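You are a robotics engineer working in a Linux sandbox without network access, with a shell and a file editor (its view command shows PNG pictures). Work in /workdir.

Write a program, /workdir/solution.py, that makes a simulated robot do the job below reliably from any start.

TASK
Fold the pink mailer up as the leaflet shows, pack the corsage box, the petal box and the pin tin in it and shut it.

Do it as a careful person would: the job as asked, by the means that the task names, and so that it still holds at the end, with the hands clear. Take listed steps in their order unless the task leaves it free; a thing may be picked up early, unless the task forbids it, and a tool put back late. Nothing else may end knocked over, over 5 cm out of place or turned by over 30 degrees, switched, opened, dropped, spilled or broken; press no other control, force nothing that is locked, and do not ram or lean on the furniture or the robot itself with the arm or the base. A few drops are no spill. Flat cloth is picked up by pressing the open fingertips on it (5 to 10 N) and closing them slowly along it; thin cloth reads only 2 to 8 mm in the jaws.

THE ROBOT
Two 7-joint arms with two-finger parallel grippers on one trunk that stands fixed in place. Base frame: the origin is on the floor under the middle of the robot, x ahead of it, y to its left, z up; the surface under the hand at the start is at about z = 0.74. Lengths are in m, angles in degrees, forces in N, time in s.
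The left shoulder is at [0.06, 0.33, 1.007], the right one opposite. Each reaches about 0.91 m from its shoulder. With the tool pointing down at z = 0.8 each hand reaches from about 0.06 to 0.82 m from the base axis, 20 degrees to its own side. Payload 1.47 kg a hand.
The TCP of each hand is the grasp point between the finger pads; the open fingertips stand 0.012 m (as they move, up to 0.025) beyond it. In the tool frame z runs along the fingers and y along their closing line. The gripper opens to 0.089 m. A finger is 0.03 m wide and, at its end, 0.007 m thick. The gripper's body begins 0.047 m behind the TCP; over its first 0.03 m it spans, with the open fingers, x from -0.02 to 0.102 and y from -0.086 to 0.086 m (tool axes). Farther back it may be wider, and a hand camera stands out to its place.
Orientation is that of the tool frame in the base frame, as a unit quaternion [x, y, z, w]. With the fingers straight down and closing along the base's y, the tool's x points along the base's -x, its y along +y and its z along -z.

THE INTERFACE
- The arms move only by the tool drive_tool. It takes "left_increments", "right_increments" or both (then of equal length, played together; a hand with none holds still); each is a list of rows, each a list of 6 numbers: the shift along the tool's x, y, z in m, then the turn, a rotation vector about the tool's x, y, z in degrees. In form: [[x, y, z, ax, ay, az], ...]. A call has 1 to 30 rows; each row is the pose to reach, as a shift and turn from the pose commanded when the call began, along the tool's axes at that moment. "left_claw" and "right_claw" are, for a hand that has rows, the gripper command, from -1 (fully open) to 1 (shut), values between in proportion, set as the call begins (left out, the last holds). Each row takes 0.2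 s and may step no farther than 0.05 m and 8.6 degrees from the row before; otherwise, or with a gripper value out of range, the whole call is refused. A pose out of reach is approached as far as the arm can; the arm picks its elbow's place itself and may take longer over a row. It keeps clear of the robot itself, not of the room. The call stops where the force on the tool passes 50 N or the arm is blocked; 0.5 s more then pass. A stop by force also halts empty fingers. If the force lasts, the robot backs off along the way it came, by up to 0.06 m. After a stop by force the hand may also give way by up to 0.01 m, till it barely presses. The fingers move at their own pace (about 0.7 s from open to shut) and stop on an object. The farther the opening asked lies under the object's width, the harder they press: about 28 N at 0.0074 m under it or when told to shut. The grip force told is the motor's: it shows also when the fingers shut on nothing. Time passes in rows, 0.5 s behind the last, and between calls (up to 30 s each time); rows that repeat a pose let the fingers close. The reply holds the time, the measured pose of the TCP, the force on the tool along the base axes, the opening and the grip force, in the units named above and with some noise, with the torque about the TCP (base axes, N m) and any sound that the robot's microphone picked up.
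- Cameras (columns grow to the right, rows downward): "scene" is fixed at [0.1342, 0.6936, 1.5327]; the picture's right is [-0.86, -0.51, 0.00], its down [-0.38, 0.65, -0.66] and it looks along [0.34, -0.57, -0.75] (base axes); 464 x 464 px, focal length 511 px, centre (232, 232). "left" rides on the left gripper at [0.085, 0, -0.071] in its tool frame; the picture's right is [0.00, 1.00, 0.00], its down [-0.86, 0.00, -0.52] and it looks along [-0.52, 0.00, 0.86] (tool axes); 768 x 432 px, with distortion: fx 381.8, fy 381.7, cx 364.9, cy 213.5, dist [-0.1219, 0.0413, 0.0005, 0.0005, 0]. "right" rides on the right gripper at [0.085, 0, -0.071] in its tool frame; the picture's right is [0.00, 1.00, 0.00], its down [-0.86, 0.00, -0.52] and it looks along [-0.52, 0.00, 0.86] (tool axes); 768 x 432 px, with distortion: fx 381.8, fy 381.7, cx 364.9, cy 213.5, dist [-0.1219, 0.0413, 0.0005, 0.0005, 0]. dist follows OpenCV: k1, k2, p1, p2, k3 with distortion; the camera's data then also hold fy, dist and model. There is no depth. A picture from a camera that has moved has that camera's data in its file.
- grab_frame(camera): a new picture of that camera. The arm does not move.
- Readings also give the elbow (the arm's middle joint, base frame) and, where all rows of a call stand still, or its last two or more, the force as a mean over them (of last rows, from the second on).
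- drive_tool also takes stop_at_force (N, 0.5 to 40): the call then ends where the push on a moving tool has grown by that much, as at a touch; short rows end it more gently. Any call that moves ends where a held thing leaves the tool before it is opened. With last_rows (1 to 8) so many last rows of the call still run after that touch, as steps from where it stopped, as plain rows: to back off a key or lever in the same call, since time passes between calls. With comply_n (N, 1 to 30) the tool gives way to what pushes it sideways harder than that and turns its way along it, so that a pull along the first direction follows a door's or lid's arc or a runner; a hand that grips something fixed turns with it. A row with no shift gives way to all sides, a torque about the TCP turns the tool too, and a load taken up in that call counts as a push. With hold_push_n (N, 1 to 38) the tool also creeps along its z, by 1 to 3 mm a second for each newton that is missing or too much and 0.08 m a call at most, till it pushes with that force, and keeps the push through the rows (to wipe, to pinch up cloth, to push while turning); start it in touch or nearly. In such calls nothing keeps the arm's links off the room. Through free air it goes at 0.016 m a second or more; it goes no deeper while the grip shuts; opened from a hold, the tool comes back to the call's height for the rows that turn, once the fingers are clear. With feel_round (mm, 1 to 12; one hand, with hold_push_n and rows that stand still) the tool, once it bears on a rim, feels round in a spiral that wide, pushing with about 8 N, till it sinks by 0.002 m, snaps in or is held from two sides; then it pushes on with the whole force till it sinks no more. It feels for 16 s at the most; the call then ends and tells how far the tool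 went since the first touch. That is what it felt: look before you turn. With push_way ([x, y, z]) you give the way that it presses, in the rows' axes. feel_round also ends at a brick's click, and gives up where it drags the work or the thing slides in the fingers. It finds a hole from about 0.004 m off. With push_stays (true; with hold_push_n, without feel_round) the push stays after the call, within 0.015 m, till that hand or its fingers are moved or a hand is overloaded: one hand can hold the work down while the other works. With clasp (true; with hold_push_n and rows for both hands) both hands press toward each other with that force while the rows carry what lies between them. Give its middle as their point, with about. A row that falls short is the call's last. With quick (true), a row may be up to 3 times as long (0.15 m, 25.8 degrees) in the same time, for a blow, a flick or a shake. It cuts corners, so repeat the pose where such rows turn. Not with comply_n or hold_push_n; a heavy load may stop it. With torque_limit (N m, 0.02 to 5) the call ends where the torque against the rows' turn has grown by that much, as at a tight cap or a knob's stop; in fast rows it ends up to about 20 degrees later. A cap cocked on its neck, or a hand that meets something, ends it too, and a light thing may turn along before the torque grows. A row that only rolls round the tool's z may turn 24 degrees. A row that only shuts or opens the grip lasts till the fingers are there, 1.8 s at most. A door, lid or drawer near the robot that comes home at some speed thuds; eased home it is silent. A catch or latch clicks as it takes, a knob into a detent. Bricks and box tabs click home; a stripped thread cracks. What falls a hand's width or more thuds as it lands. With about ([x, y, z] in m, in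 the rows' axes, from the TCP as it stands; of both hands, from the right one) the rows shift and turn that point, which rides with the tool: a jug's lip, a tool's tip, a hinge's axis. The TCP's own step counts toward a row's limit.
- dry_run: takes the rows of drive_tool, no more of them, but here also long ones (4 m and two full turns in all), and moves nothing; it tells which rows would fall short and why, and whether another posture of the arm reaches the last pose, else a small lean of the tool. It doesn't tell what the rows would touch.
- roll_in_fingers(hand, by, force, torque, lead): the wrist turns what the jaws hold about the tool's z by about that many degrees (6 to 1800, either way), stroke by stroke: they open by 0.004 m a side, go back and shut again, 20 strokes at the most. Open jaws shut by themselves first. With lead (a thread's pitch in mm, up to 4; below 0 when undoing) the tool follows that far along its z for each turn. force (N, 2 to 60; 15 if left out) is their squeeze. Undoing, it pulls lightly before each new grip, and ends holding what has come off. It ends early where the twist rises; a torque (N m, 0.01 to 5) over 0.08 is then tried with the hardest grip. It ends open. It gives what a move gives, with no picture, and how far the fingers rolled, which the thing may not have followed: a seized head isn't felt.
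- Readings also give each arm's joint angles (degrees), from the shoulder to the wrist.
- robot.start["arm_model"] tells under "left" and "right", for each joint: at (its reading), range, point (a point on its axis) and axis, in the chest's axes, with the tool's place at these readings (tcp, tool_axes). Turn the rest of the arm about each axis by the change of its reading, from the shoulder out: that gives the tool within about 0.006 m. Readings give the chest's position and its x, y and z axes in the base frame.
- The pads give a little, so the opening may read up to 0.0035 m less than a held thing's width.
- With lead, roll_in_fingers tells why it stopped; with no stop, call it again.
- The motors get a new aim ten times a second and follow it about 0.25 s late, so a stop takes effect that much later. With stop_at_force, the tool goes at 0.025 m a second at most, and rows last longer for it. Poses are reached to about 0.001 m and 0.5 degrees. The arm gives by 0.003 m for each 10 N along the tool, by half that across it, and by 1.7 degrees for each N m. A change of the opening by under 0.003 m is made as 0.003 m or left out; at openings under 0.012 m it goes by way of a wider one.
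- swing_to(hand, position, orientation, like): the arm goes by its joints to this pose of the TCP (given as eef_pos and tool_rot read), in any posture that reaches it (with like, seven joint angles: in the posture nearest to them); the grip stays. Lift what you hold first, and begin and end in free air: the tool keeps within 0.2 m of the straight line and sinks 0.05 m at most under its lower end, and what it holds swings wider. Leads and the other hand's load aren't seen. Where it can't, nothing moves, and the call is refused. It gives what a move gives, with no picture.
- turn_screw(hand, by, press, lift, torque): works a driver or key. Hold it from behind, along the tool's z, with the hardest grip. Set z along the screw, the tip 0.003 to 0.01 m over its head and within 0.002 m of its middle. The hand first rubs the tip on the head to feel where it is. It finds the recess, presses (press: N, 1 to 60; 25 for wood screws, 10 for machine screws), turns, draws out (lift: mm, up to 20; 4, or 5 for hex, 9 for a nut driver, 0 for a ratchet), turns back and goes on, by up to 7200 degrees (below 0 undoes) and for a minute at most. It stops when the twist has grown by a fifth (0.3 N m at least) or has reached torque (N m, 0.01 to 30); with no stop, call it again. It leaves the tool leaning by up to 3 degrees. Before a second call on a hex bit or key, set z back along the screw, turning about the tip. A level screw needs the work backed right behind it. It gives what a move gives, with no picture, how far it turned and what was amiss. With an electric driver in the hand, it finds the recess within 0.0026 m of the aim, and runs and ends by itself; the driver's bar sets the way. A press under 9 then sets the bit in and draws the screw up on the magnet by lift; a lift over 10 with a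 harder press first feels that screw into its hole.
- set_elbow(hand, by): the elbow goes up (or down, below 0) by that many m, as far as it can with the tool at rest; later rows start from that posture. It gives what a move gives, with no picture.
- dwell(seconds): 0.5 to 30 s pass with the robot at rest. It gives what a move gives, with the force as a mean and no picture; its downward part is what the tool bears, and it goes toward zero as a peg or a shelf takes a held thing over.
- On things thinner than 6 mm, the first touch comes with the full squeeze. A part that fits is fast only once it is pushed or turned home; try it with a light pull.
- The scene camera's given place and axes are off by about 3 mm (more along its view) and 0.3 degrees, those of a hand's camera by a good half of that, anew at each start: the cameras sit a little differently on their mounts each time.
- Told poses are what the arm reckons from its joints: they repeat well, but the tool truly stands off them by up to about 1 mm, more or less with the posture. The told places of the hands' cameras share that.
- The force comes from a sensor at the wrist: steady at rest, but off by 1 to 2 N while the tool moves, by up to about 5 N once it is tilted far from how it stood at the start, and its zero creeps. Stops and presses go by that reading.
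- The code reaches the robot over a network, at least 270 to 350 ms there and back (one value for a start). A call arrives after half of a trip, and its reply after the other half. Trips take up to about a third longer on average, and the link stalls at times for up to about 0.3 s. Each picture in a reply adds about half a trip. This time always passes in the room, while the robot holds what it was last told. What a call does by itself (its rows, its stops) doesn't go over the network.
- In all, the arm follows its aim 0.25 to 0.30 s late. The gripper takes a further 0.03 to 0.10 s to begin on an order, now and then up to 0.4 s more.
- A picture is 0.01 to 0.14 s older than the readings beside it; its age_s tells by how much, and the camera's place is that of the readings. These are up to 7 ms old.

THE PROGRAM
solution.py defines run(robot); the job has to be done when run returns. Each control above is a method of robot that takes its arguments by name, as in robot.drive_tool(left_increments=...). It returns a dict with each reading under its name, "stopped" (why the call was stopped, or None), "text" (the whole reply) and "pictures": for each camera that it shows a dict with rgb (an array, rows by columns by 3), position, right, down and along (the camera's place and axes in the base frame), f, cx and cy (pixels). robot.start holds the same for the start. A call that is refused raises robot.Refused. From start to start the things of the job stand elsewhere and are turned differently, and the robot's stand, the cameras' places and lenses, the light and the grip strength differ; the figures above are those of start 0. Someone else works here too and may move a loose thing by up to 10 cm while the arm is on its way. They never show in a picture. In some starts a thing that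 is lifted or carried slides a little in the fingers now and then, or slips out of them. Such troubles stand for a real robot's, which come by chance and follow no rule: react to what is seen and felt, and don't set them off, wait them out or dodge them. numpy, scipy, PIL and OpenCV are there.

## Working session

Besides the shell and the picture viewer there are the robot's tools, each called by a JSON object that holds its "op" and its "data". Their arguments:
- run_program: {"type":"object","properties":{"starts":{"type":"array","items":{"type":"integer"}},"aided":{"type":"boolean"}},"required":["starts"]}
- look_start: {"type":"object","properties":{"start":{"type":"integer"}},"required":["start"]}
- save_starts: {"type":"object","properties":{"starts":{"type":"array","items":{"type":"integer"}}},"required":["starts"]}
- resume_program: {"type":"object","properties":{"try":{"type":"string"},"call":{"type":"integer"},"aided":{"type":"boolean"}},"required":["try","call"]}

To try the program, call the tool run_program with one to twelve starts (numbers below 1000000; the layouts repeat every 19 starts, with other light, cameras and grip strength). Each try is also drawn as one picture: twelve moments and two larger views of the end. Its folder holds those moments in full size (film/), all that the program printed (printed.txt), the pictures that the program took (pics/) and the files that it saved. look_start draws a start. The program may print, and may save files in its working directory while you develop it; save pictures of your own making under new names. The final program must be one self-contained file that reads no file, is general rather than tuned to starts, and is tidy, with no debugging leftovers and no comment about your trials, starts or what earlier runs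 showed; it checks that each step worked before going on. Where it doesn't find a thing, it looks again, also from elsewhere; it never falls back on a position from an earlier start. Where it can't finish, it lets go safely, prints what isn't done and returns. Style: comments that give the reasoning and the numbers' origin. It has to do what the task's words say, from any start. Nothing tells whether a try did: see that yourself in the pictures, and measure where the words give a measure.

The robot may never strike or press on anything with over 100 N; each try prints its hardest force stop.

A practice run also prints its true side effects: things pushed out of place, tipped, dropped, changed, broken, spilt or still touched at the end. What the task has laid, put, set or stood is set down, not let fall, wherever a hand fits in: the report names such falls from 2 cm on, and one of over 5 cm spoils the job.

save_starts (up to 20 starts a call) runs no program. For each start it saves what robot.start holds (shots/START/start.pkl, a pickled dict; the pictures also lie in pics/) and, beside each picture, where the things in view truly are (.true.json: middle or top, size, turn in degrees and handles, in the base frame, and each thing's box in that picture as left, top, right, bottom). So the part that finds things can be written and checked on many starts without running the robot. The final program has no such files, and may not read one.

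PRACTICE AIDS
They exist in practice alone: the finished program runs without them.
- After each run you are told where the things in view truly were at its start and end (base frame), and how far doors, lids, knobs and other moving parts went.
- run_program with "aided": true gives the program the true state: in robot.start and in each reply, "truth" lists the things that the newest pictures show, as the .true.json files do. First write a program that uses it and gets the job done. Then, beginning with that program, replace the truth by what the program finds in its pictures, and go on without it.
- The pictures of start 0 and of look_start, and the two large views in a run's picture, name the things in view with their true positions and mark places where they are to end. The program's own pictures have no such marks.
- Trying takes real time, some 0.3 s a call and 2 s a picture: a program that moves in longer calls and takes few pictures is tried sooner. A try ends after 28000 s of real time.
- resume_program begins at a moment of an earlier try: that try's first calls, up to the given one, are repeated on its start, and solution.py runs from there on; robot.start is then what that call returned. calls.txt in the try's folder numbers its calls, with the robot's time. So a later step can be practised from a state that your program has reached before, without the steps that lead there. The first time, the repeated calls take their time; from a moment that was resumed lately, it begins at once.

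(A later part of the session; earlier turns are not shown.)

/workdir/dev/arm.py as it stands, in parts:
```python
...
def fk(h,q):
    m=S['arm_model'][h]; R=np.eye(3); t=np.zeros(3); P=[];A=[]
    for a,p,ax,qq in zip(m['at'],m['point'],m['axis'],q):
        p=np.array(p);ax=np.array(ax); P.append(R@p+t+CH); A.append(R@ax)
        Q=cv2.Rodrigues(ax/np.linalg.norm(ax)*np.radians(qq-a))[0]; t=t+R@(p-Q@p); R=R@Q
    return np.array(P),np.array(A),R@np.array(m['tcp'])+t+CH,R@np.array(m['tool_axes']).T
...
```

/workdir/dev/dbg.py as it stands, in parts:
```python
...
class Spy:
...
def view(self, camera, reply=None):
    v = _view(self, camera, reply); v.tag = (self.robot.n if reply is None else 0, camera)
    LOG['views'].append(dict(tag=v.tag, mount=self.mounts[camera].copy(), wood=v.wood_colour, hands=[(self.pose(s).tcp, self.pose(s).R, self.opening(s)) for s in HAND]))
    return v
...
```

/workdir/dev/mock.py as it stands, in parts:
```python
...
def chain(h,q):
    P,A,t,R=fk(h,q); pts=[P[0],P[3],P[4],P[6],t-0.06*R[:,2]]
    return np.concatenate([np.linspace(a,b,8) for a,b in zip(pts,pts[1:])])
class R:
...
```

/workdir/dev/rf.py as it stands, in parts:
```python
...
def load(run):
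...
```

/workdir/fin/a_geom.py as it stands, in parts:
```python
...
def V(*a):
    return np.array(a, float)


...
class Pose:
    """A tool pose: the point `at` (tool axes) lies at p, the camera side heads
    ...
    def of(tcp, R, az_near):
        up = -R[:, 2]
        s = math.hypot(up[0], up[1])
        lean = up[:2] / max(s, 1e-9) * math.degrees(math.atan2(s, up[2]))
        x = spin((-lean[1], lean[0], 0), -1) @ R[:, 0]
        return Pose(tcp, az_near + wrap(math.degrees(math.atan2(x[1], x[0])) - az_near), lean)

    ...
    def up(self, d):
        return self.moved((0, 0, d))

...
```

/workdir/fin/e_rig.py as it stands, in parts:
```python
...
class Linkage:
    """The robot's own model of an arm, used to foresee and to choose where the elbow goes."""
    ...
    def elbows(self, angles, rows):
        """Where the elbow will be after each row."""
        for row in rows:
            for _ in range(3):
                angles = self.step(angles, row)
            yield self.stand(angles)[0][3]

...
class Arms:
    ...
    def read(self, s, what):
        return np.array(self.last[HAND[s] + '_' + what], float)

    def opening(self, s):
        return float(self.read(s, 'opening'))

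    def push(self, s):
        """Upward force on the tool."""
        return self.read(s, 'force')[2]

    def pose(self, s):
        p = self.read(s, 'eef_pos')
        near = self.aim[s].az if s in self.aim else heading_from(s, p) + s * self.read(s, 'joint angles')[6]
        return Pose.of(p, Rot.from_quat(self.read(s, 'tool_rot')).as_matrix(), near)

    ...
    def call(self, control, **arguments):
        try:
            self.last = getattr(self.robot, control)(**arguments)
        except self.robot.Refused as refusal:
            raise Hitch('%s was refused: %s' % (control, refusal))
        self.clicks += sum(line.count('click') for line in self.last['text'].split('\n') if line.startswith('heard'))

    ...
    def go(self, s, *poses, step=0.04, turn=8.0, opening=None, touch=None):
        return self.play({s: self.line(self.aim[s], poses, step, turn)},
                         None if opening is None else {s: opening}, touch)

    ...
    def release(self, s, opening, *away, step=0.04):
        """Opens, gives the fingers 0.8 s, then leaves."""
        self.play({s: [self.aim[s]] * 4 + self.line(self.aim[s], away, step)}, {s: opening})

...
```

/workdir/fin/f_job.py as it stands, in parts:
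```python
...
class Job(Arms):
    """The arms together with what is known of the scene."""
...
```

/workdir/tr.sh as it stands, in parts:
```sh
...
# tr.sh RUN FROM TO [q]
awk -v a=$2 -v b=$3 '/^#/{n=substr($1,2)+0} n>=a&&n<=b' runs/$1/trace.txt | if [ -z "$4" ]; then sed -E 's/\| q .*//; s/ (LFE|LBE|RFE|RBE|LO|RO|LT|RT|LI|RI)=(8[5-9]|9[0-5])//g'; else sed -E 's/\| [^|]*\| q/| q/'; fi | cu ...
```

```bash
cd /workdir && f(){ awk -v a=$2 -v b=$3 '/^#/{n=substr($1,2)+0} n>=a&&n<=b' runs/$1/trace.txt | grep -v hardest | sed -E 's/\| q .*//; s/ (RFE|RBE|RO|RT|RI|LW|lid)=[-0-9]*//g; s/\| r [^|]*\|/|/' | cut -c1-160; }; f 052_start4 230 240; echo; f 052_start4 260 273; echo; f 052_start13 246 253; echo; f 051_start0 210 217
```

```text
#230 t=456 roll_side:1337 | l [-25, 145, 112] F[0, -3, 0] w46.1 | front=90 LFE=87 LO=50 LT=54 back=88 LI=60 LBE=85 
#231 t=460 roll_side:1338 | l [-29, 83, 91] F[0, -1, 3] w46.1 | front=90 LFE=87 LO=50 LT=58 back=88 LI=62 LBE=85 
#232 t=463 roll_side:1340 | l [-24, 87, 50] F[4, 2, 11] w51.6 | front=90 LFE=116 LO=56 LT=58 back=87 LI=60 LBE=113 
#233 t=464 roll_side:1346 | l [-25, 90, 51] F[4, 0, 9] w46.1 | front=90 LFE=90 LO=53 LT=64 back=87 LI=55 LBE=94 
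#234 t=466 roll_side:1346 | l [-25, 92, 52] F[0, -4, 9] w43.2 | front=90 LFE=87 LO=50 LT=61 back=87 LI=58 LBE=85 
#235 t=467 roll_side:1346 | l [-27, 98, 54] F[-2, -2, 9] w30.5 | front=90 LFE=86 LO=38 LT=59 back=87 LI=64 LBE=83 
#236 t=469 roll_side:1346 | l [-29, 101, 55] F[0, -1, 0] w30.0 | front=90 LFE=86 LO=35 LT=59 back=87 LI=65 LBE=82 
#237 t=470 roll_side:1346 | l [-28, 100, 58] F[0, -1, 0] w30.0 | front=90 LFE=85 LO=35 LT=57 back=87 LI=64 LBE=82 
#238 t=472 roll_side:1346 | l [-29, 100, 61] F[0, -2, 0] w30.0 | front=90 LFE=85 LO=36 LT=57 back=87 LI=62 LBE=82 
#239 t=474 roll_side:1349 | l [-28, 100, 55] F[-1, -2, 2] w30.0 | front=90 LFE=85 LO=34 LT=58 back=87 LI=66 LBE=82 
#240 t=476 roll_side:1352 | l [-28, 101, 56] F[0, -1, 0] w30.7 | front=90 LFE=85 LO=34 LT=58 back=87 LI=66 LBE=82 
   >> stopped in row 1 (left hand): the held thing left the tool; the commanded pose is now the measured one

#260 t=522 pinch:775 | l [-23, 240, 210] F[1, -3, 0] w42.7 | front=90 LFE=85 LO=38 LT=54 back=87 LI=60 LBE=82 
#261 t=523 hold:921 | l [-23, 240, 211] F[1, -3, 0] w42.7 | front=90 LFE=86 LO=38 LT=54 back=87 LI=60 LBE=82 
#262 t=527 roll_side:1336 | l [-23, 270, 53] F[0, -3, 0] w46.1 | front=90 LFE=86 LO=39 LT=54 back=87 LI=60 LBE=82 
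#263 t=531 roll_side:1337 | l [-24, 145, 112] F[0, -2, 0] w46.1 | front=90 LFE=86 LO=39 LT=54 back=87 LI=60 LBE=82 
#264 t=535 roll_side:1338 | l [-25, 83, 91] F[-1, -1, 2] w46.1 | front=90 LFE=86 LO=40 LT=58 back=86 LI=63 LBE=83 
#265 t=538 roll_side:1340 | l [-18, 86, 51] F[4, 2, 11] w51.1 | front=91 LFE=149 LO=51 LT=58 back=87 LI=62 LBE=130 
#266 t=539 roll_side:1346 | l [-19, 92, 52] F[3, 2, 13] w41.3 | front=90 LFE=144 LO=49 LT=64 back=86 LI=57 LBE=122 
#267 t=541 roll_side:1346 | l [-20, 94, 53] F[3, -4, 8] w36.7 | front=90 LFE=139 LO=45 LT=62 back=86 LI=60 LBE=99 
#268 t=542 roll_side:1346 | l [-21, 98, 54] F[1, -1, 6] w31.9 | front=90 LFE=130 LO=38 LT=60 back=87 LI=63 LBE=82 
#269 t=544 roll_side:1346 | l [-22, 99, 56] F[1, -1, 3] w30.0 | front=90 LFE=127 LO=36 LT=60 back=87 LI=63 LBE=81 
#270 t=546 roll_side:1346 | l [-23, 99, 58] F[0, -1, 0] w30.0 | front=90 LFE=124 LO=36 LT=58 back=87 LI=63 LBE=81 
#271 t=547 roll_side:1346 | l [-23, 99, 61] F[0, -1, 0] w30.5 | front=90 LFE=121 LO=37 LT=57 back=87 LI=62 LBE=81 
#272 t=549 roll_side:1349 | l [-22, 100, 56] F[-1, -1, 2] w30.5 | front=90 LFE=126 LO=35 LT=58 back=87 LI=66 LBE=81 
#273 t=556 roll_side:1352 | l [-23, 100, 79] F[0, -1, 0] w30.7 | front=90 LFE=113 LO=39 LT=54 back=86 LI=59 LBE=82 
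   >> stopped in row 5 (left hand): the held thing left the tool; the commanded pose is now the measured one

#246 t=496 roll_side:1340 | l [-26, 83, 47] F[0, -1, 3] w47.2 | back=88 front=90 LO=90 LBE=90 LFE=90 LT=99 LI=46 
#247 t=498 roll_side:1346 | l [-27, 89, 48] F[-1, 1, 1] w31.6 | back=88 front=90 LO=90 LBE=90 LFE=90 LT=99 LI=54 
#248 t=499 roll_side:1346 | l [-27, 93, 50] F[1, -1, -2] w23.7 | back=88 front=90 LO=89 LBE=90 LFE=90 LT=95 LI=67 
#249 t=501 roll_side:1346 | l [-27, 100, 52] F[0, 1, -1] w9.7 | back=88 front=91 LO=90 LBE=90 LFE=90 LT=70 LI=110 
#250 t=503 roll_side:1349 | l [-26, 100, 51] F[0, 0, 1] w9.2 | back=88 front=90 LO=90 LBE=90 LFE=90 LT=71 LI=109 
#251 t=506 roll_side:1352 | l [-28, 100, 118] F[0, 0, 0] w25.2 | back=88 front=90 LO=90 LBE=90 LFE=90 LT=78 LI=101 
#252 t=509 roll_side:1354 | l [-5, 100, 104] F[0, 0, 0] w0.0 | back=88 front=90 LO=90 LBE=90 LFE=90 LT=78 LI=101 
#253 t=512 roll_side:1355 | l [-5, 99, 94] F[-1, 0, 2] w0.0 | back=88 front=90 LO=90 LBE=90 LFE=90 LT=89 LI=90 
   >> heard: click, click

#210 t=438 roll_side:1327 | l [-26, 82, 47] F[1, -1, 3] w47.6 | front=90 back=87 LO=90 LFE=90 LBE=90 LT=99 LI=46 
#211 t=439 roll_side:1333 | l [-26, 88, 48] F[1, 0, 1] w33.1 | front=90 back=87 LO=90 LFE=90 LBE=90 LT=98 LI=52 
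#212 t=442 roll_side:1333 | l [-27, 93, 51] F[1, 0, -2] w23.7 | front=90 back=87 LO=89 LFE=90 LBE=90 LT=96 LI=66 
#213 t=443 roll_side:1333 | l [-27, 100, 53] F[0, 1, 0] w9.7 | front=91 back=87 LO=90 LFE=90 LBE=90 LT=71 LI=109 
#214 t=445 roll_side:1336 | l [-27, 100, 52] F[1, 0, 0] w9.2 | front=90 back=87 LO=90 LFE=90 LBE=90 LT=71 LI=109 
#215 t=448 roll_side:1339 | l [-26, 100, 118] F[1, 0, 1] w25.3 | front=90 back=87 LO=90 LFE=90 LBE=90 LT=78 LI=101 
#216 t=450 roll_side:1341 | l [-4, 99, 104] F[1, 0, 1] w0.0 | front=90 back=87 LO=90 LFE=90 LBE=90 LT=79 LI=100 
#217 t=453 roll_side:1342 | l [-4, 99, 94] F[0, 0, 3] w0.0 | front=90 back=87 LO=90 LFE=90 LBE=90 LT=86 LI=93 
   >> heard: click, click
```

```bash
cd /workdir && cat mkx.sh mk.py; ls x* dev/x* 2>/dev/null | head
```

```text
#!/bin/bash
python mk.py >/dev/null; cat $1 >> solution.py; python -c "compile(open('solution.py').read(),'s','exec')"
#!/usr/bin/env python
"""mk.py final | mk.py [stop=name,..] [resume=RUN:CALL:stage,stage]"""
import sys,glob,pickle
s=''.join(open(f).read() for f in sorted(glob.glob('/workdir/fin/*.py')))
o=dict(a.split('=') for a in sys.argv[1:] if '=' in a)
if 'final' not in sys.argv:
    s+=open('/workdir/dev/dbg.py').read()+'STOP_AT = %r\n'%(o.get('stop','').split(','),)
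    R=None
    if 'resume' in o:
        r,c,st=o['resume'].split(':'); R=(int(c),pickle.load(open(f'/workdir/runs/{r}/log.pkl','rb'))['jobs'][int(c)],st.split(','))
    s+='RESUME = %r\n'%(R,)
compile(s,'solution.py','exec'); open('/workdir/solution.py','w').write(s); print(len(s.split('\n')),'lines')
dev/x1.py
dev/x2.py
```

```bash
cd /workdir && cat dev/x2.py | head -30; cat > dev/x3.py <<'E'
def run(robot):
    global SPY
    SPY = Spy(robot); job = Job(SPY); s = 1
    P = job.aim[s]
    print(job.read(s, 'finger_force'))
    for k in range(1, 8):
        try: t = job.go(s, P.up(-0.003 * k), step=0.0015)
        except Hitch as h: print(h)
        job.call('dwell', seconds=0.5); job.view('scene'); job.view('right')
        print(k, job.pose(s).tcp[2] - P.tcp[2], job.read(s, 'force'), job.opening(s), SPY.T.get('L top'), SPY.T.get('L inner'), SPY.T.get('L outer'))
        if job.push(s) > 40: break
    job.release(s, 0.025, P.up(0.065)); job.view('scene'); job.view('right')
    print(SPY.T.get('L top'), SPY.T.get('L inner'), SPY.T.get('L outer'))
E
./mkx.sh dev/x3.py
```

```text
def run(robot):
    global SPY
    SPY = Spy(robot); job = Job(SPY); SPY.n = 343
    for c in ('scene', 'left', 'right'): SPY.grab_frame(camera=c)
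    r = SPY.dwell(seconds=0.5)
    T = SPY.T; M = Frame(T['x'], T['y'], T['psi'])
    def show(tag):
        r = job.robot.dwell(seconds=1.0)
        tr = {t['name'].replace('pink mailer ', ''): round(t['now'], 1) for t in r['truth'] if 'now' in t}
        print(tag, np.round(M.local(job.pose(1).about(TIP).p) * 1000, 1), np.round(r['left_force'], 1), {k: tr.get(k) for k in ('lid', 'tuck flap', 'front wall', 'back wall', 'left lid wing', 'right lid wing')})
    job.aim[1] = job.aim[1].about(TIP)
    show('start')
    P = job.aim[1]
    for dz in (-0.002, -0.004, -0.007, 0, 0.003, 0.006, 0.01, 0.015, 0.02, 0.03):
        job.go(1, P.up(dz), step=0.003); show('dz %.0f' % (dz * 1000))
    def at(x, y, z): return M.pose((x, y, z), 0, (0, 0), TIP)
    for x, y in ((-0.05, 0.0), (-0.045, 0.07)):
        job.go(1, at(x, y, 0.11)); job.go(1, at(x, y, 0.07), step=0.005); show('near')
        for z in (0.066, 0.064, 0.062, 0.058, 0.066, 0.07, 0.075, 0.11):
            job.go(1, at(x, y, z), step=0.003); show('x %.3f z %.3f' % (x, z))
```

{"op": "resume_program", "data": {"try": "052_start4", "call": 204, "aided": true}}

```text
start 4: the program crashed; ended at 405 s after 3 calls; force stops 0; side effects: mailer front is still touched; mailer left side is still touched; mailer left inner is still touched; picture: runs/053_start4/film.png
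truly, at the start (base frame, m): pink mailer middle [0.585, 0.284, 0.741], turned -40.0 degrees; corsage box middle [0.614, -0.275, 0.756], turned -147.0 degrees; pink mailer inside top [0.588, 0.287, 0.743], turned -40.0 degrees; petal box middle [0.567, -0.204, 0.755], turned -147.0 degrees; pin tin middle [0.52, -0.133, 0.754], turned -147.0 degrees; pink mailer front wall middle [0.526, 0.213, 0.741], turned to 0.0 degrees (shut 90.0, open 0.0); pink mailer left front ear middle [0.429, 0.295, 0.741], turned to -0.0 degrees (shut 90.0, open 0.0); pink mailer right front ear middle [0.624, 0.132, 0.741], turned to -0.0 degrees (shut 90.0, open 0.0); pink mailer left outer wall middle [0.482, 0.37, 0.741], turned to 0.0 degrees (shut 90.0, open 0.0); order board middle [0.567, -0.204, 0.743], turned -147.0 degrees; pink mailer left wall top middle [0.455, 0.393, 0.741], turned to 0.0 degrees (shut 90.0, open 0.0); pink mailer right outer wall middle [0.689, 0.197, 0.741], turned to 0.0 degrees (shut 90.0, open 0.0); pink mailer back wall middle [0.645, 0.355, 0.741], turned to -0.0 degrees (shut 90.0, open 0.0); pink mailer left inner wall middle [0.429, 0.415, 0.741], turned to 0.0 degrees (shut 90.0, open 0.0); pink mailer right wall top middle [0.715, 0.175, 0.741], turned to 0.0 degrees (shut 90.0, open 0.0); pink mailer left back ear middle [0.546, 0.436, 0.741], turned to 0.0 degrees (shut 90.0, open 0.0)
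truly, at the end (base frame, m): pink mailer middle [0.495, 0.2, 0.742], turned -87.0 degrees; corsage box middle [0.614, -0.275, 0.756], turned -147.0 degrees; pink mailer inside top [0.499, 0.201, 0.743], turned -87.0 degrees; petal box middle [0.567, -0.204, 0.755], turned -147.0 degrees; pin tin middle [0.52, -0.133, 0.754], turned -147.0 degrees; pink mailer left front ear middle [0.456, 0.299, 0.772], turned to 89.6 degrees (shut 90.0, open 0.0); pink mailer left wall top middle [0.49, 0.3, 0.806], turned to 69.5 degrees (shut 90.0, open 0.0); pink mailer left inner wall middle [0.49, 0.297, 0.776], turned to 110.5 degrees (shut 90.0, open 0.0); pink mailer left outer wall middle [0.49, 0.304, 0.773], turned to 90.0 degrees (shut 90.0, open 0.0); pink mailer right front ear middle [0.466, 0.098, 0.772], turned to 87.8 degrees (shut 90.0, open 0.0); pink mailer front wall middle [0.434, 0.197, 0.773], turned to 90.4 degrees (shut 90.0, open 0.0); pink mailer left back ear middle [0.526, 0.302, 0.774], turned to 89.6 degrees (shut 90.0, open 0.0); pink mailer right outer wall middle [0.501, 0.073, 0.762], turned to 38.9 degrees (shut 90.0, open 0.0); pink mailer right back ear middle [0.537, 0.098, 0.774], turned to 80.8 degrees (shut 90.0, open 0.0); pink mailer right wall top middle [0.503, 0.046, 0.784], turned to 1.2 degrees (shut 90.0, open 0.0); pink mailer left lid wing middle [0.565, 0.319, 0.865], turned to 6.6 degrees (shut 90.0, open 0.0)
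truly, parts that move: pink mailer front wall turns from 90 (shut) to 0 (open) degrees: 0 at the start, -0.4 to 160.6 on the way, 90.4 at the end; pink mailer left front ear turns from 90 (shut) to 0 (open) degrees: -0 at the start, -76 to 163.7 on the way, 89.6 at the end; pink mailer right front ear turns from 90 (shut) to 0 (open) degrees: -0 at the start, -76 to 167.1 on the way, 87.8 at the end; pink mailer left outer wall turns from 90 (shut) to 0 (open) degrees: 0 at the start, 0 to 90.4 on the way, 90 at the end; pink mailer left wall top turns from 90 (shut) to 0 (open) degrees: 0 at the start, 0 to 98.5 on the way, 69.5 at the end; pink mailer right outer wall turns from 90 (shut) to 0 (open) degrees: 0 at the start, 0 to 90.4 on the way, 38.9 at the end; pink mailer back wall turns from 90 (shut) to 0 (open) degrees: -0 at the start, -0.2 to 162.9 on the way, 86 at the end; pink mailer left inner wall turns from 90 (shut) to 0 (open) degrees: 0 at the start, 0 to 110.7 on the way, 110.5 at the end
27.1
Traceback (most recent call last):
  File "solution.py", line 1838, in run
    job.call('dwell', seconds=0.5); job.view('scene'); job.view('right')
                                    ~~~~~~~~^^^^^^^^^
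  File "solution.py", line 1788, in view
    v = _view(self, camera, reply); v.tag = (self.robot.n if reply is None else 0, camera)
  File "solution.py", line 860, in view
    view = View(picture, self.mounts[camera], self.woods.get(camera), blocks)
                         ~~~~~~~~~~~^^^^^^^^
KeyError: 'scene'
```

```bash
cd /workdir && sed -i "s/; job.view('scene'); job.view('right')//" dev/x3.py && sed -i "s/    P = job.aim\[s\]/    P = job.aim[s]; SPY.grab_frame(camera='scene')/" dev/x3.py && ./mkx.sh dev/x3.py
```

```text
(no output)
```

{"op": "resume_program", "data": {"try": "052_start4", "call": 204, "aided": true}}

```text
start 4: the program ran to its end; ended at 426 s after 16 calls; force stops 0; side effects: mailer front is still touched; picture: runs/054_start4/film.png
truly, at the start (base frame, m): pink mailer middle [0.585, 0.284, 0.741], turned -40.0 degrees; corsage box middle [0.614, -0.275, 0.756], turned -147.0 degrees; pink mailer inside top [0.588, 0.287, 0.743], turned -40.0 degrees; petal box middle [0.567, -0.204, 0.755], turned -147.0 degrees; pin tin middle [0.52, -0.133, 0.754], turned -147.0 degrees; pink mailer front wall middle [0.526, 0.213, 0.741], turned to 0.0 degrees (shut 90.0, open 0.0); pink mailer left front ear middle [0.429, 0.295, 0.741], turned to -0.0 degrees (shut 90.0, open 0.0); pink mailer right front ear middle [0.624, 0.132, 0.741], turned to -0.0 degrees (shut 90.0, open 0.0); pink mailer left outer wall middle [0.482, 0.37, 0.741], turned to 0.0 degrees (shut 90.0, open 0.0); order board middle [0.567, -0.204, 0.743], turned -147.0 degrees; pink mailer left wall top middle [0.455, 0.393, 0.741], turned to 0.0 degrees (shut 90.0, open 0.0); pink mailer right outer wall middle [0.689, 0.197, 0.741], turned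 to 0.0 degrees (shut 90.0, open 0.0); pink mailer back wall middle [0.645, 0.355, 0.741], turned to -0.0 degrees (shut 90.0, open 0.0); pink mailer left inner wall middle [0.429, 0.415, 0.741], turned to 0.0 degrees (shut 90.0, open 0.0); pink mailer right wall top middle [0.715, 0.175, 0.741], turned to 0.0 degrees (shut 90.0, open 0.0); pink mailer left back ear middle [0.546, 0.436, 0.741], turned to 0.0 degrees (shut 90.0, open 0.0)
truly, at the end (base frame, m): pink mailer middle [0.495, 0.2, 0.741], turned -87.0 degrees; corsage box middle [0.614, -0.275, 0.756], turned -147.0 degrees; pink mailer inside top [0.499, 0.2, 0.743], turned -87.0 degrees; petal box middle [0.567, -0.204, 0.755], turned -147.0 degrees; pink mailer right front ear middle [0.466, 0.097, 0.772], turned to 87.7 degrees (shut 90.0, open 0.0); pink mailer front wall middle [0.433, 0.197, 0.773], turned to 90.1 degrees (shut 90.0, open 0.0); pink mailer left wall top middle [0.489, 0.3, 0.805], turned to 84.3 degrees (shut 90.0, open 0.0); pink mailer left inner wall middle [0.489, 0.296, 0.774], turned to 95.1 degrees (shut 90.0, open 0.0); pink mailer left outer wall middle [0.489, 0.304, 0.773], turned to 89.6 degrees (shut 90.0, open 0.0); pink mailer right outer wall middle [0.502, 0.072, 0.761], turned to 38.9 degrees (shut 90.0, open 0.0); pink mailer left lid wing middle [0.562, 0.319, 0.865], turned to 6.6 degrees (shut 90.0, open 0.0); pink mailer left back ear middle [0.524, 0.302, 0.773], turned to 89.5 degrees (shut 90.0, open 0.0); pink mailer right back ear middle [0.536, 0.099, 0.773], turned to 82.2 degrees (shut 90.0, open 0.0); pink mailer right wall top middle [0.503, 0.045, 0.783], turned to 1.2 degrees (shut 90.0, open 0.0); pink mailer back wall middle [0.558, 0.204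, 0.773], turned to 87.1 degrees (shut 90.0, open 0.0); pink mailer right inner wall middle [0.505, 0.02, 0.806], turned to 1.2 degrees (shut 90.0, open 0.0)
truly, parts that move: pink mailer front wall turns from 90 (shut) to 0 (open) degrees: 0 at the start, 0 to 91.3 on the way, 90.1 at the end; pink mailer left front ear turns from 90 (shut) to 0 (open) degrees: -0 at the start, -0 to -0 on the way, -0 at the end; pink mailer right front ear turns from 90 (shut) to 0 (open) degrees: -0 at the start, -0 to 87.8 on the way, 87.7 at the end; pink mailer left outer wall turns from 90 (shut) to 0 (open) degrees: 0 at the start, 0 to 90 on the way, 89.6 at the end; pink mailer left wall top turns from 90 (shut) to 0 (open) degrees: 0 at the start, 0 to 84.3 on the way, 84.3 at the end; pink mailer right outer wall turns from 90 (shut) to 0 (open) degrees: 0 at the start, 0 to 38.9 on the way, 38.9 at the end; pink mailer back wall turns from 90 (shut) to 0 (open) degrees: -0 at the start, -0 to 87.1 on the way, 87.1 at the end; pink mailer left inner wall turns from 90 (shut) to 0 (open) degrees: 0 at the start, 0 to 110.7 on the way, 95.1 at the end
27.1
1 -0.0010000000000000009 [-3.4 -0.3 10.2] 0.0091 69.4 110.6 90.0
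2 -0.0013999999999999568 [-7.9 -0.5 19.7] 0.0091 70.1 110.0 90.0
3 -0.0017999999999999128 [-10.6   0.3  25.6] 0.0091 72.3 107.8 89.9
  #8 run: heard: click, click
4 -0.0031999999999999806 [-12.2   0.3  30.4] 0.0096 80.8 99.5 89.7
5 -0.0043999999999999595 [-12.5   0.8  32.8] 0.0096 81.9 98.4 89.7
6 -0.00649999999999995 [-10.3   0.8  32.6] 0.0096 83.1 97.3 89.7
7 -0.009000000000000008 [-8.7  1.5 33.2] 0.0096 84.3 96.1 89.6
84.3 95.1 89.6
```

```bash
cd /workdir && f(){ awk -v a=$2 -v b=$3 '/^#/{n=substr($1,2)+0} n>=a&&n<=b' runs/$1/trace.txt | grep -v hardest | sed -E 's/\| [^|]*\| q/| q/' | cut -c1-200; }; f 052_start13 11 14; f 052_start13 27 28; f 052_start13 42 43;  f 052_start13 57 62; f 052_start13 93 106; python - <<'E'
import pickle
for r in '051_start0 052_start4 052_start6 052_start8 052_start13'.split():
    L=pickle.load(open(f'runs/{r}/log.pkl','rb')); print(r,[max(c[3][h+'_finger_force'] for c in L['calls']) for h in ('left','right')])
E
```

```text
#12 t=20 slide_blank:1045 | l [32, 133, 33] F[0, 0, 0] w0.0 | r [-36, -132, 32] F[0, 0, 0] w0.0 | q [1, -17, -4, 173, -2, 23, -1] [86, 66, -62, 81, 60, 69, 18] ey-56
#13 t=23 slide_blank:1048 | l [39, 131, 27] F[-1, 0, 3] w0.0 | r [-43, -130, 28] F[0, 0, 1] w0.0 | q [0, -11, -5, 170, -2, 21, -3] [90, 63, -62, 87, 60, 66, 16] ey-57
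   >> stopped in row 11 (left hand): the force on the tool passed its limit at 50 N (the readings are from after the stop); the commanded pose is now the measured one
#14 t=25 clear:956 | l [38, 130, 28] F[0, -1, 2] w12.0 | r [-44, -130, 28] F[0, 0, 0] w0.0 | q [0, -12, -5, 170, -2, 22, -3] [90, 63, -62, 88, 60, 66, 16] ey-57
#27 t=49 slide_blank:1045 | l [32, 133, 33] F[0, 0, 0] w0.0 | r [-36, -132, 32] F[0, 0, 0] w0.0 | q [11, -15, -18, 171, -11, 24, 4] [87, 62, -58, 85, 56, 65, 18] ey-62
#28 t=52 slide_blank:1048 | l [40, 130, 28] F[-1, 0, 2] w0.0 | r [-49, -128, 27] F[0, 0, 2] w0.0 | q [12, -8, -20, 166, -8, 22, -1] [92, 58, -58, 94, 56, 61, 16] ey-65
   >> stopped in row 12 (left hand): the force on the tool passed its limit at 50 N (the readings are from after the stop); the commanded pose is now the measured one
#42 t=78 slide_blank:1045 | l [34, 133, 34] F[0, 0, 0] w0.0 | r [-37, -134, 32] F[0, 0, 0] w0.0 | q [28, -13, -39, 167, -20, 25, 8] [91, 62, -62, 89, 58, 65, 16] ey-59
#43 t=83 slide_blank:1048 | l [51, 127, 27] F[0, 0, 1] w0.0 | r [-72, -119, 28] F[0, 0, 1] w0.0 | q [35, 4, -41, 153, 6, 24, -11] [107, 56, -65, 108, 61, 59, 15] ey-72
   >> stopped in row 21 (left hand): the force on the tool passed its limit at 50 N (the readings are from after the stop); the commanded pose is now the measured one
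#58 t=110 slide_blank:1045 | l [28, 135, 33] F[0, 0, 0] w0.0 | r [-25, -135, 32] F[1, 0, 0] w0.0 | q [5, -2, -12, 158, 0, 24, -7] [98, 59, -64, 99, 60, 64, 13] ey-63
#59 t=117 slide_blank:1048 | l [47, 121, 34] F[0, 0, 0] w0.0 | r [-96, -112, 34] F[0, 0, 0] w0.0 | q [8, 9, -9, 143, 4, 28, -5] [121, 52, -68, 115, 60, 58, 22] ey-95
#60 t=118 slide_blank:1048 | l [47, 122, 95] F[0, 0, 0] w0.0 | r [-95, -112, 95] F[0, 0, 0] w0.0 | q [8, 0, -10, 141, 0, 39, -2] [125, 48, -76, 114, 54, 64, 24] ey-115
#61 t=121 over_blank:996 | l [43, 130, 220] F[0, 0, 0] w0.0 | r [55, -110, 220] F[0, 0, 0] w0.0 | q [8, -13, -10, 131, -2, 61, -1] [96, 48, -74, 83, 46, 83, 21] ey-100
#94 t=193 crease_front:1144 | l [48, 7, 33] F[0, 0, 0] w0.0 | r [-125, -25, 36] F[0, 0, 0] w0.0 | q [-15, 20, 18, 128, 20, 52, -98] [42, 34, 35, 117, -86, 46, 47] ey-172
#95 t=195 crease_front:1147 | l [48, 7, 30] F[-9, 2, 27] w0.0 | r [-126, -25, 37] F[0, 0, 1] w0.0 | q [-14, 21, 18, 128, 19, 52, -98] [43, 34, 36, 117, -85, 46, 47] ey-172
#96 t=201 crease_front:1148 | l [48, 7, 30] F[-6, 1, 25] w0.0 | r [-34, -24, 53] F[-9, -7, 14] w0.0 | q [-14, 21, 18, 128, 19, 52, -98] [26, 40, 40, 107, -66, 38, 16] ey-203
#97 t=203 crease_front:1150 | l [48, 7, 30] F[-5, 1, 24] w0.0 | r [-32, -24, 50] F[-8, -8, 17] w0.0 | q [-14, 21, 18, 128, 19, 52, -98] [26, 40, 40, 106, -67, 38, 16] ey-202
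#98 t=204 crease_front:1150 | l [48, 7, 30] F[-6, 1, 25] w0.0 | r [-29, -24, 44] F[-4, -4, 11] w0.0 | q [-14, 21, 18, 128, 19, 52, -98] [27, 41, 39, 106, -67, 37, 16] ey-200
#99 t=205 crease_front:1150 | l [48, 7, 30] F[-5, 1, 25] w0.0 | r [-28, -24, 43] F[-5, -5, 14] w0.0 | q [-14, 21, 18, 128, 19, 52, -98] [27, 41, 39, 106, -68, 37, 16] ey-200
#100 t=206 crease_front:1150 | l [49, 7, 30] F[-5, 1, 25] w0.0 | r [-28, -24, 42] F[-5, -6, 17] w0.0 | q [-14, 21, 18, 128, 19, 52, -98] [27, 42, 39, 106, -68, 37, 16] ey-199
#101 t=207 crease_front:1150 | l [49, 7, 30] F[-5, 1, 24] w0.0 | r [-28, -24, 42] F[-6, -8, 20] w0.0 | q [-14, 21, 18, 128, 19, 52, -98] [27, 42, 39, 106, -68, 37, 17] ey-199
#102 t=211 crease_front:1153 | l [49, 7, 30] F[-5, 1, 25] w0.0 | r [-101, -25, 123] F[1, 0, 0] w0.0 | q [-14, 21, 18, 128, 19, 52, -98] [37, 24, 39, 117, -72, 45, 32] ey-211
#103 t=214 crease_front:1154 | l [27, 183, 187] F[-2, 5, 1] w0.0 | r [-19, -201, 198] F[0, 0, 0] w0.0 | q [-35, 3, 1, 126, 35, 84, -135] [-63, 30, 103, 142, 10, 22, -66] ey-429
   >> the right forearm leant on something, up to 61 N
   >> stopped in row 11 (right hand): the arm was blocked (forearm on something outside); the commanded pose is now the measured one
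#104 t=215 clear:956 | l [28, 176, 187] F[0, 0, 0] w12.0 | r [-19, -201, 198] F[0, 0, 0] w0.0 | q [-35, 3, 2, 126, 35, 84, -135] [-63, 30, 103, 142, 10, 22, -66] ey-429
   >> the right forearm leant on something, up to 34 N
#105 t=216 clear:956 | l [28, 176, 187] F[0, 0, 0] w12.0 | r [-19, -201, 198] F[0, 0, 0] w12.0 | q [-35, 3, 2, 126, 35, 84, -135] [-63, 30, 103, 142, 10, 22, -66] ey-428
   >> the right forearm leant on something, up to 31 N
#106 t=218 clear:961 | l [28, 175, 187] F[-1, 0, 0] w12.0 | r [-18, -204, 197] F[0, 0, 0] w12.0 | q [-35, 3, 2, 126, 35, 84, -135] [-90, 9, 129, 138, 50, 33, -95] ey-345 SET_ELBOW
   >> right hand out of reach, approached as far as the arm can: row 1
   >> the right forearm leant on something, up to 22 N
051_start0 [25.7, 27.5]
052_start4 [27.2, 26.0]
052_start6 [23.0, 25.4]
052_start8 [23.4, 25.4]
052_start13 [25.7, 27.3]
```

```bash
cd /workdir && cat dev/arm.py | head -30; cat > /tmp/s4.py <<'E'
import sys; sys.argv=['m','8','-lib']
exec(open('/workdir/dev/mock.py').read())
def near(ql,qr):
    a,b=chain('left',V(*ql)),chain('right',V(*qr))
    pole=np.linspace((0.06,0.33,0.7),(0.06,0.33,1.007),8); a=np.r_[a,pole]
    d=np.linalg.norm(a[:,None]-b,axis=2); i,j=np.unravel_index(d.argmin(),d.shape); return round(d.min()*1000),i/8,j/8,a[i].round(2),b[j].round(2)
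for r_ in '051_start8 052_start6 052_start8'.split():
    seen=[]
    for n,name,kw,rep in pickle.load(open(f'runs/{r_}/log.pkl','rb'))['calls']:
        if 'would meet' in rep['text'] and n<66:
            print(r_,n,re.search(r'would meet ([^;]*)',rep['text']).group(1),*near(rep['left_joint angles'],rep['right_joint angles']), fk('right',V(*rep['right_joint angles']))[0][[3,4,6]].round(2).tolist())
for r_ in '051_start0 052_start4 052_start13'.split():
    L=sorted((near(rep['left_joint angles'],rep['right_joint angles']),n) for n,name,kw,rep in pickle.load(open(f'runs/{r_}/log.pkl','rb'))['calls'] if 1) if 0 else sorted(((near(rep['left_joint angles'],rep['right_joint angles']),n) for n,name,kw,rep in pickle.load(open(f'runs/{r_}/log.pkl','rb'))['calls']),key=lambda k:k[0][0])
    print(r_,*[(n,*k[:3]) for k,n in L[:6]])
# elbow prediction
L=pickle.load(open('runs/052_start13/log.pkl','rb'))['calls']; c={n:(kw,rep) for n,_,kw,rep in L}
rep=c[102][1]; lk=Linkage(pickle.load(open('shots/13/start.pkl','rb'))['arm_model']['right'],-1)
P=Pose.of(V(*rep['right_eef_pos']),Rot.from_quat(rep['right_tool_rot']).as_matrix(),90)
rows=[Pose.of(P.tcp+P.R@V(*r[:3]),P.R@Rot.from_rotvec(r[3:],degrees=True).as_matrix(),90) for r in c[103][0]['right_increments']]
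print([round(e[1],3) for e in lk.elbows(V(*rep['right_joint angles']),rows)])
E
python /tmp/s4.py
```

```text
import pickle,numpy as np,cv2
from scipy.spatial.transform import Rotation as Rot
S=pickle.load(open('/workdir/shots/0/start.pkl','rb'))
CH=np.array([0,0,1.007])
def fk(h,q):
    m=S['arm_model'][h]; R=np.eye(3); t=np.zeros(3); P=[];A=[]
    for a,p,ax,qq in zip(m['at'],m['point'],m['axis'],q):
        p=np.array(p);ax=np.array(ax); P.append(R@p+t+CH); A.append(R@ax)
        Q=cv2.Rodrigues(ax/np.linalg.norm(ax)*np.radians(qq-a))[0]; t=t+R@(p-Q@p); R=R@Q
    return np.array(P),np.array(A),R@np.array(m['tcp'])+t+CH,R@np.array(m['tool_axes']).T
if __name__=='__main__':
    np.set_printoptions(precision=3,suppress=True,linewidth=150)
    for h,q in (('right',[-72,58,97,152,-45,18,-34]),('right',[-105,18,129,146,63,42,-117]),('right',[-92,-13,139,111,42,55,0]),('right',[0]*7),('left',[0]*7),('left',[5,-7,2,166,1,21,6])):
        P,A,t,R=fk(h,q); print(h,q,'\n',P[[2,3,4,6]].round(3).tolist(),t)
    print(fk('right',[0]*7)[1],fk('left',[0]*7)[1]); print(S['arm_model']['left']['range'])
051_start8 32 the other arm 162 4.5 3.75 [0.06 0.33 0.88] [0.17 0.21 0.87] [[-0.06, -0.14, 1.21], [0.13, 0.07, 1.0], [0.12, 0.17, 0.93]]
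051_start8 33 the robot's body 155 4.375 3.875 [0.06 0.33 0.83] [0.17 0.22 0.84] [[-0.05, -0.13, 1.2], [0.13, 0.1, 1.0], [0.12, 0.18, 0.9]]
051_start8 37 the other arm 157 4.375 3.875 [0.06 0.33 0.83] [0.16 0.21 0.85] [[-0.05, -0.14, 1.2], [0.13, 0.09, 1.0], [0.12, 0.17, 0.91]]
051_start8 38 the other arm 156 4.375 3.875 [0.06 0.33 0.83] [0.16 0.21 0.85] [[-0.05, -0.14, 1.2], [0.12, 0.09, 1.0], [0.11, 0.17, 0.91]]
051_start8 42 the other arm 156 4.375 3.875 [0.06 0.33 0.83] [0.16 0.21 0.85] [[-0.05, -0.14, 1.2], [0.12, 0.09, 1.0], [0.11, 0.17, 0.91]]
051_start8 46 the other arm 156 4.375 3.875 [0.06 0.33 0.83] [0.16 0.21 0.85] [[-0.05, -0.14, 1.2], [0.13, 0.09, 1.0], [0.11, 0.17, 0.91]]
051_start8 47 the other arm 156 4.375 3.875 [0.06 0.33 0.83] [0.16 0.21 0.85] [[-0.05, -0.14, 1.2], [0.12, 0.09, 1.0], [0.11, 0.17, 0.91]]
052_start6 47 the other arm 179 0.125 2.875 [0.08 0.33 1.04] [0.18 0.18 1.  ] [[0.14, -0.2, 1.26], [0.16, 0.1, 1.09], [0.18, 0.18, 1.0]]
052_start6 48 the other arm 180 0.125 2.875 [0.08 0.33 1.04] [0.18 0.18 1.  ] [[0.14, -0.2, 1.26], [0.16, 0.1, 1.09], [0.18, 0.18, 1.0]]
052_start6 49 the other arm 180 0.125 2.875 [0.08 0.33 1.04] [0.18 0.18 1.  ] [[0.14, -0.2, 1.26], [0.16, 0.1, 1.09], [0.18, 0.18, 1.0]]
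052_start6 50 the other arm 180 0.125 2.875 [0.08 0.33 1.04] [0.18 0.18 1.  ] [[0.14, -0.2, 1.26], [0.16, 0.1, 1.09], [0.18, 0.18, 1.0]]
052_start6 53 the other arm 165 0.25 2.875 [0.1  0.33 1.08] [0.15 0.17 1.04] [[0.12, -0.23, 1.28], [0.13, 0.09, 1.13], [0.15, 0.17, 1.04]]
052_start6 54 the other arm 165 0.25 2.875 [0.1  0.33 1.08] [0.15 0.17 1.04] [[0.12, -0.23, 1.28], [0.13, 0.09, 1.13], [0.15, 0.17, 1.04]]
052_start6 55 the other arm 165 0.25 2.875 [0.1  0.33 1.08] [0.15 0.17 1.04] [[0.12, -0.23, 1.28], [0.13, 0.09, 1.13], [0.15, 0.17, 1.04]]
052_start6 56 the other arm 165 0.25 2.875 [0.1  0.33 1.08] [0.15 0.17 1.04] [[0.12, -0.23, 1.28], [0.13, 0.09, 1.13], [0.15, 0.17, 1.04]]
052_start6 57 the other arm 165 0.25 2.875 [0.1  0.33 1.08] [0.15 0.17 1.04] [[0.12, -0.23, 1.28], [0.13, 0.09, 1.13], [0.15, 0.17, 1.04]]
052_start8 47 the other arm 169 0.25 2.875 [0.1  0.32 1.08] [0.2  0.2  1.02] [[0.14, -0.2, 1.26], [0.19, 0.11, 1.1], [0.2, 0.2, 1.02]]
052_start8 50 the other arm 167 0.25 2.875 [0.1  0.32 1.08] [0.2  0.2  1.02] [[0.14, -0.2, 1.26], [0.18, 0.11, 1.11], [0.2, 0.2, 1.02]]
052_start8 51 the other arm 167 0.25 2.875 [0.1  0.32 1.08] [0.2  0.2  1.02] [[0.14, -0.2, 1.26], [0.18, 0.11, 1.11], [0.2, 0.2, 1.02]]
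052_start8 52 the other arm 166 0.25 2.875 [0.1  0.32 1.08] [0.2  0.2  1.02] [[0.14, -0.2, 1.26], [0.18, 0.11, 1.11], [0.2, 0.2, 1.02]]
052_start8 53 the other arm 166 0.25 2.875 [0.1  0.32 1.08] [0.2  0.2  1.02] [[0.14, -0.2, 1.26], [0.18, 0.11, 1.11], [0.2, 0.2, 1.02]]
052_start8 54 the other arm 134 0.5 2.875 [0.15 0.32 1.15] [0.2  0.2  1.11] [[0.12, -0.22, 1.28], [0.17, 0.11, 1.19], [0.2, 0.2, 1.11]]
052_start8 65 the other arm 167 0.25 2.875 [0.1  0.32 1.08] [0.2  0.2  1.01] [[0.13, -0.19, 1.26], [0.18, 0.11, 1.1], [0.2, 0.2, 1.01]]
051_start0 (54, 132, np.float64(3.875), np.float64(3.875)) (55, 132, np.float64(3.875), np.float64(3.875)) (53, 133, np.float64(3.875), np.float64(3.875)) (52, 137, np.float64(3.875), np.float64(3.875)) (51, 139, np.float64(3.875), np.float64(3.875)) (360, 153, np.float64(3.875), np.float64(3.875))
052_start4 (65, 131, np.float64(3.875), np.float64(3.875)) (66, 131, np.float64(3.875), np.float64(3.875)) (67, 131, np.float64(3.875), np.float64(3.875)) (64, 132, np.float64(3.875), np.float64(3.875)) (63, 134, np.float64(3.875), np.float64(3.875)) (62, 136, np.float64(3.875), np.float64(3.875))
052_start13 (101, 133, np.float64(3.875), np.float64(3.875)) (99, 134, np.float64(3.875), np.float64(3.875)) (100, 134, np.float64(3.875), np.float64(3.875)) (98, 135, np.float64(3.875), np.float64(3.875)) (97, 138, np.float64(3.875), np.float64(3.875)) (96, 140, np.float64(3.875), np.float64(3.875))
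[np.float64(-0.233), np.float64(-0.252), np.float64(-0.267), np.float64(-0.28), np.float64(-0.291), np.float64(-0.304), np.float64(-0.281), np.float64(-0.273), np.float64(-0.276), np.float64(-0.28), np.float64(-0.288)]
```

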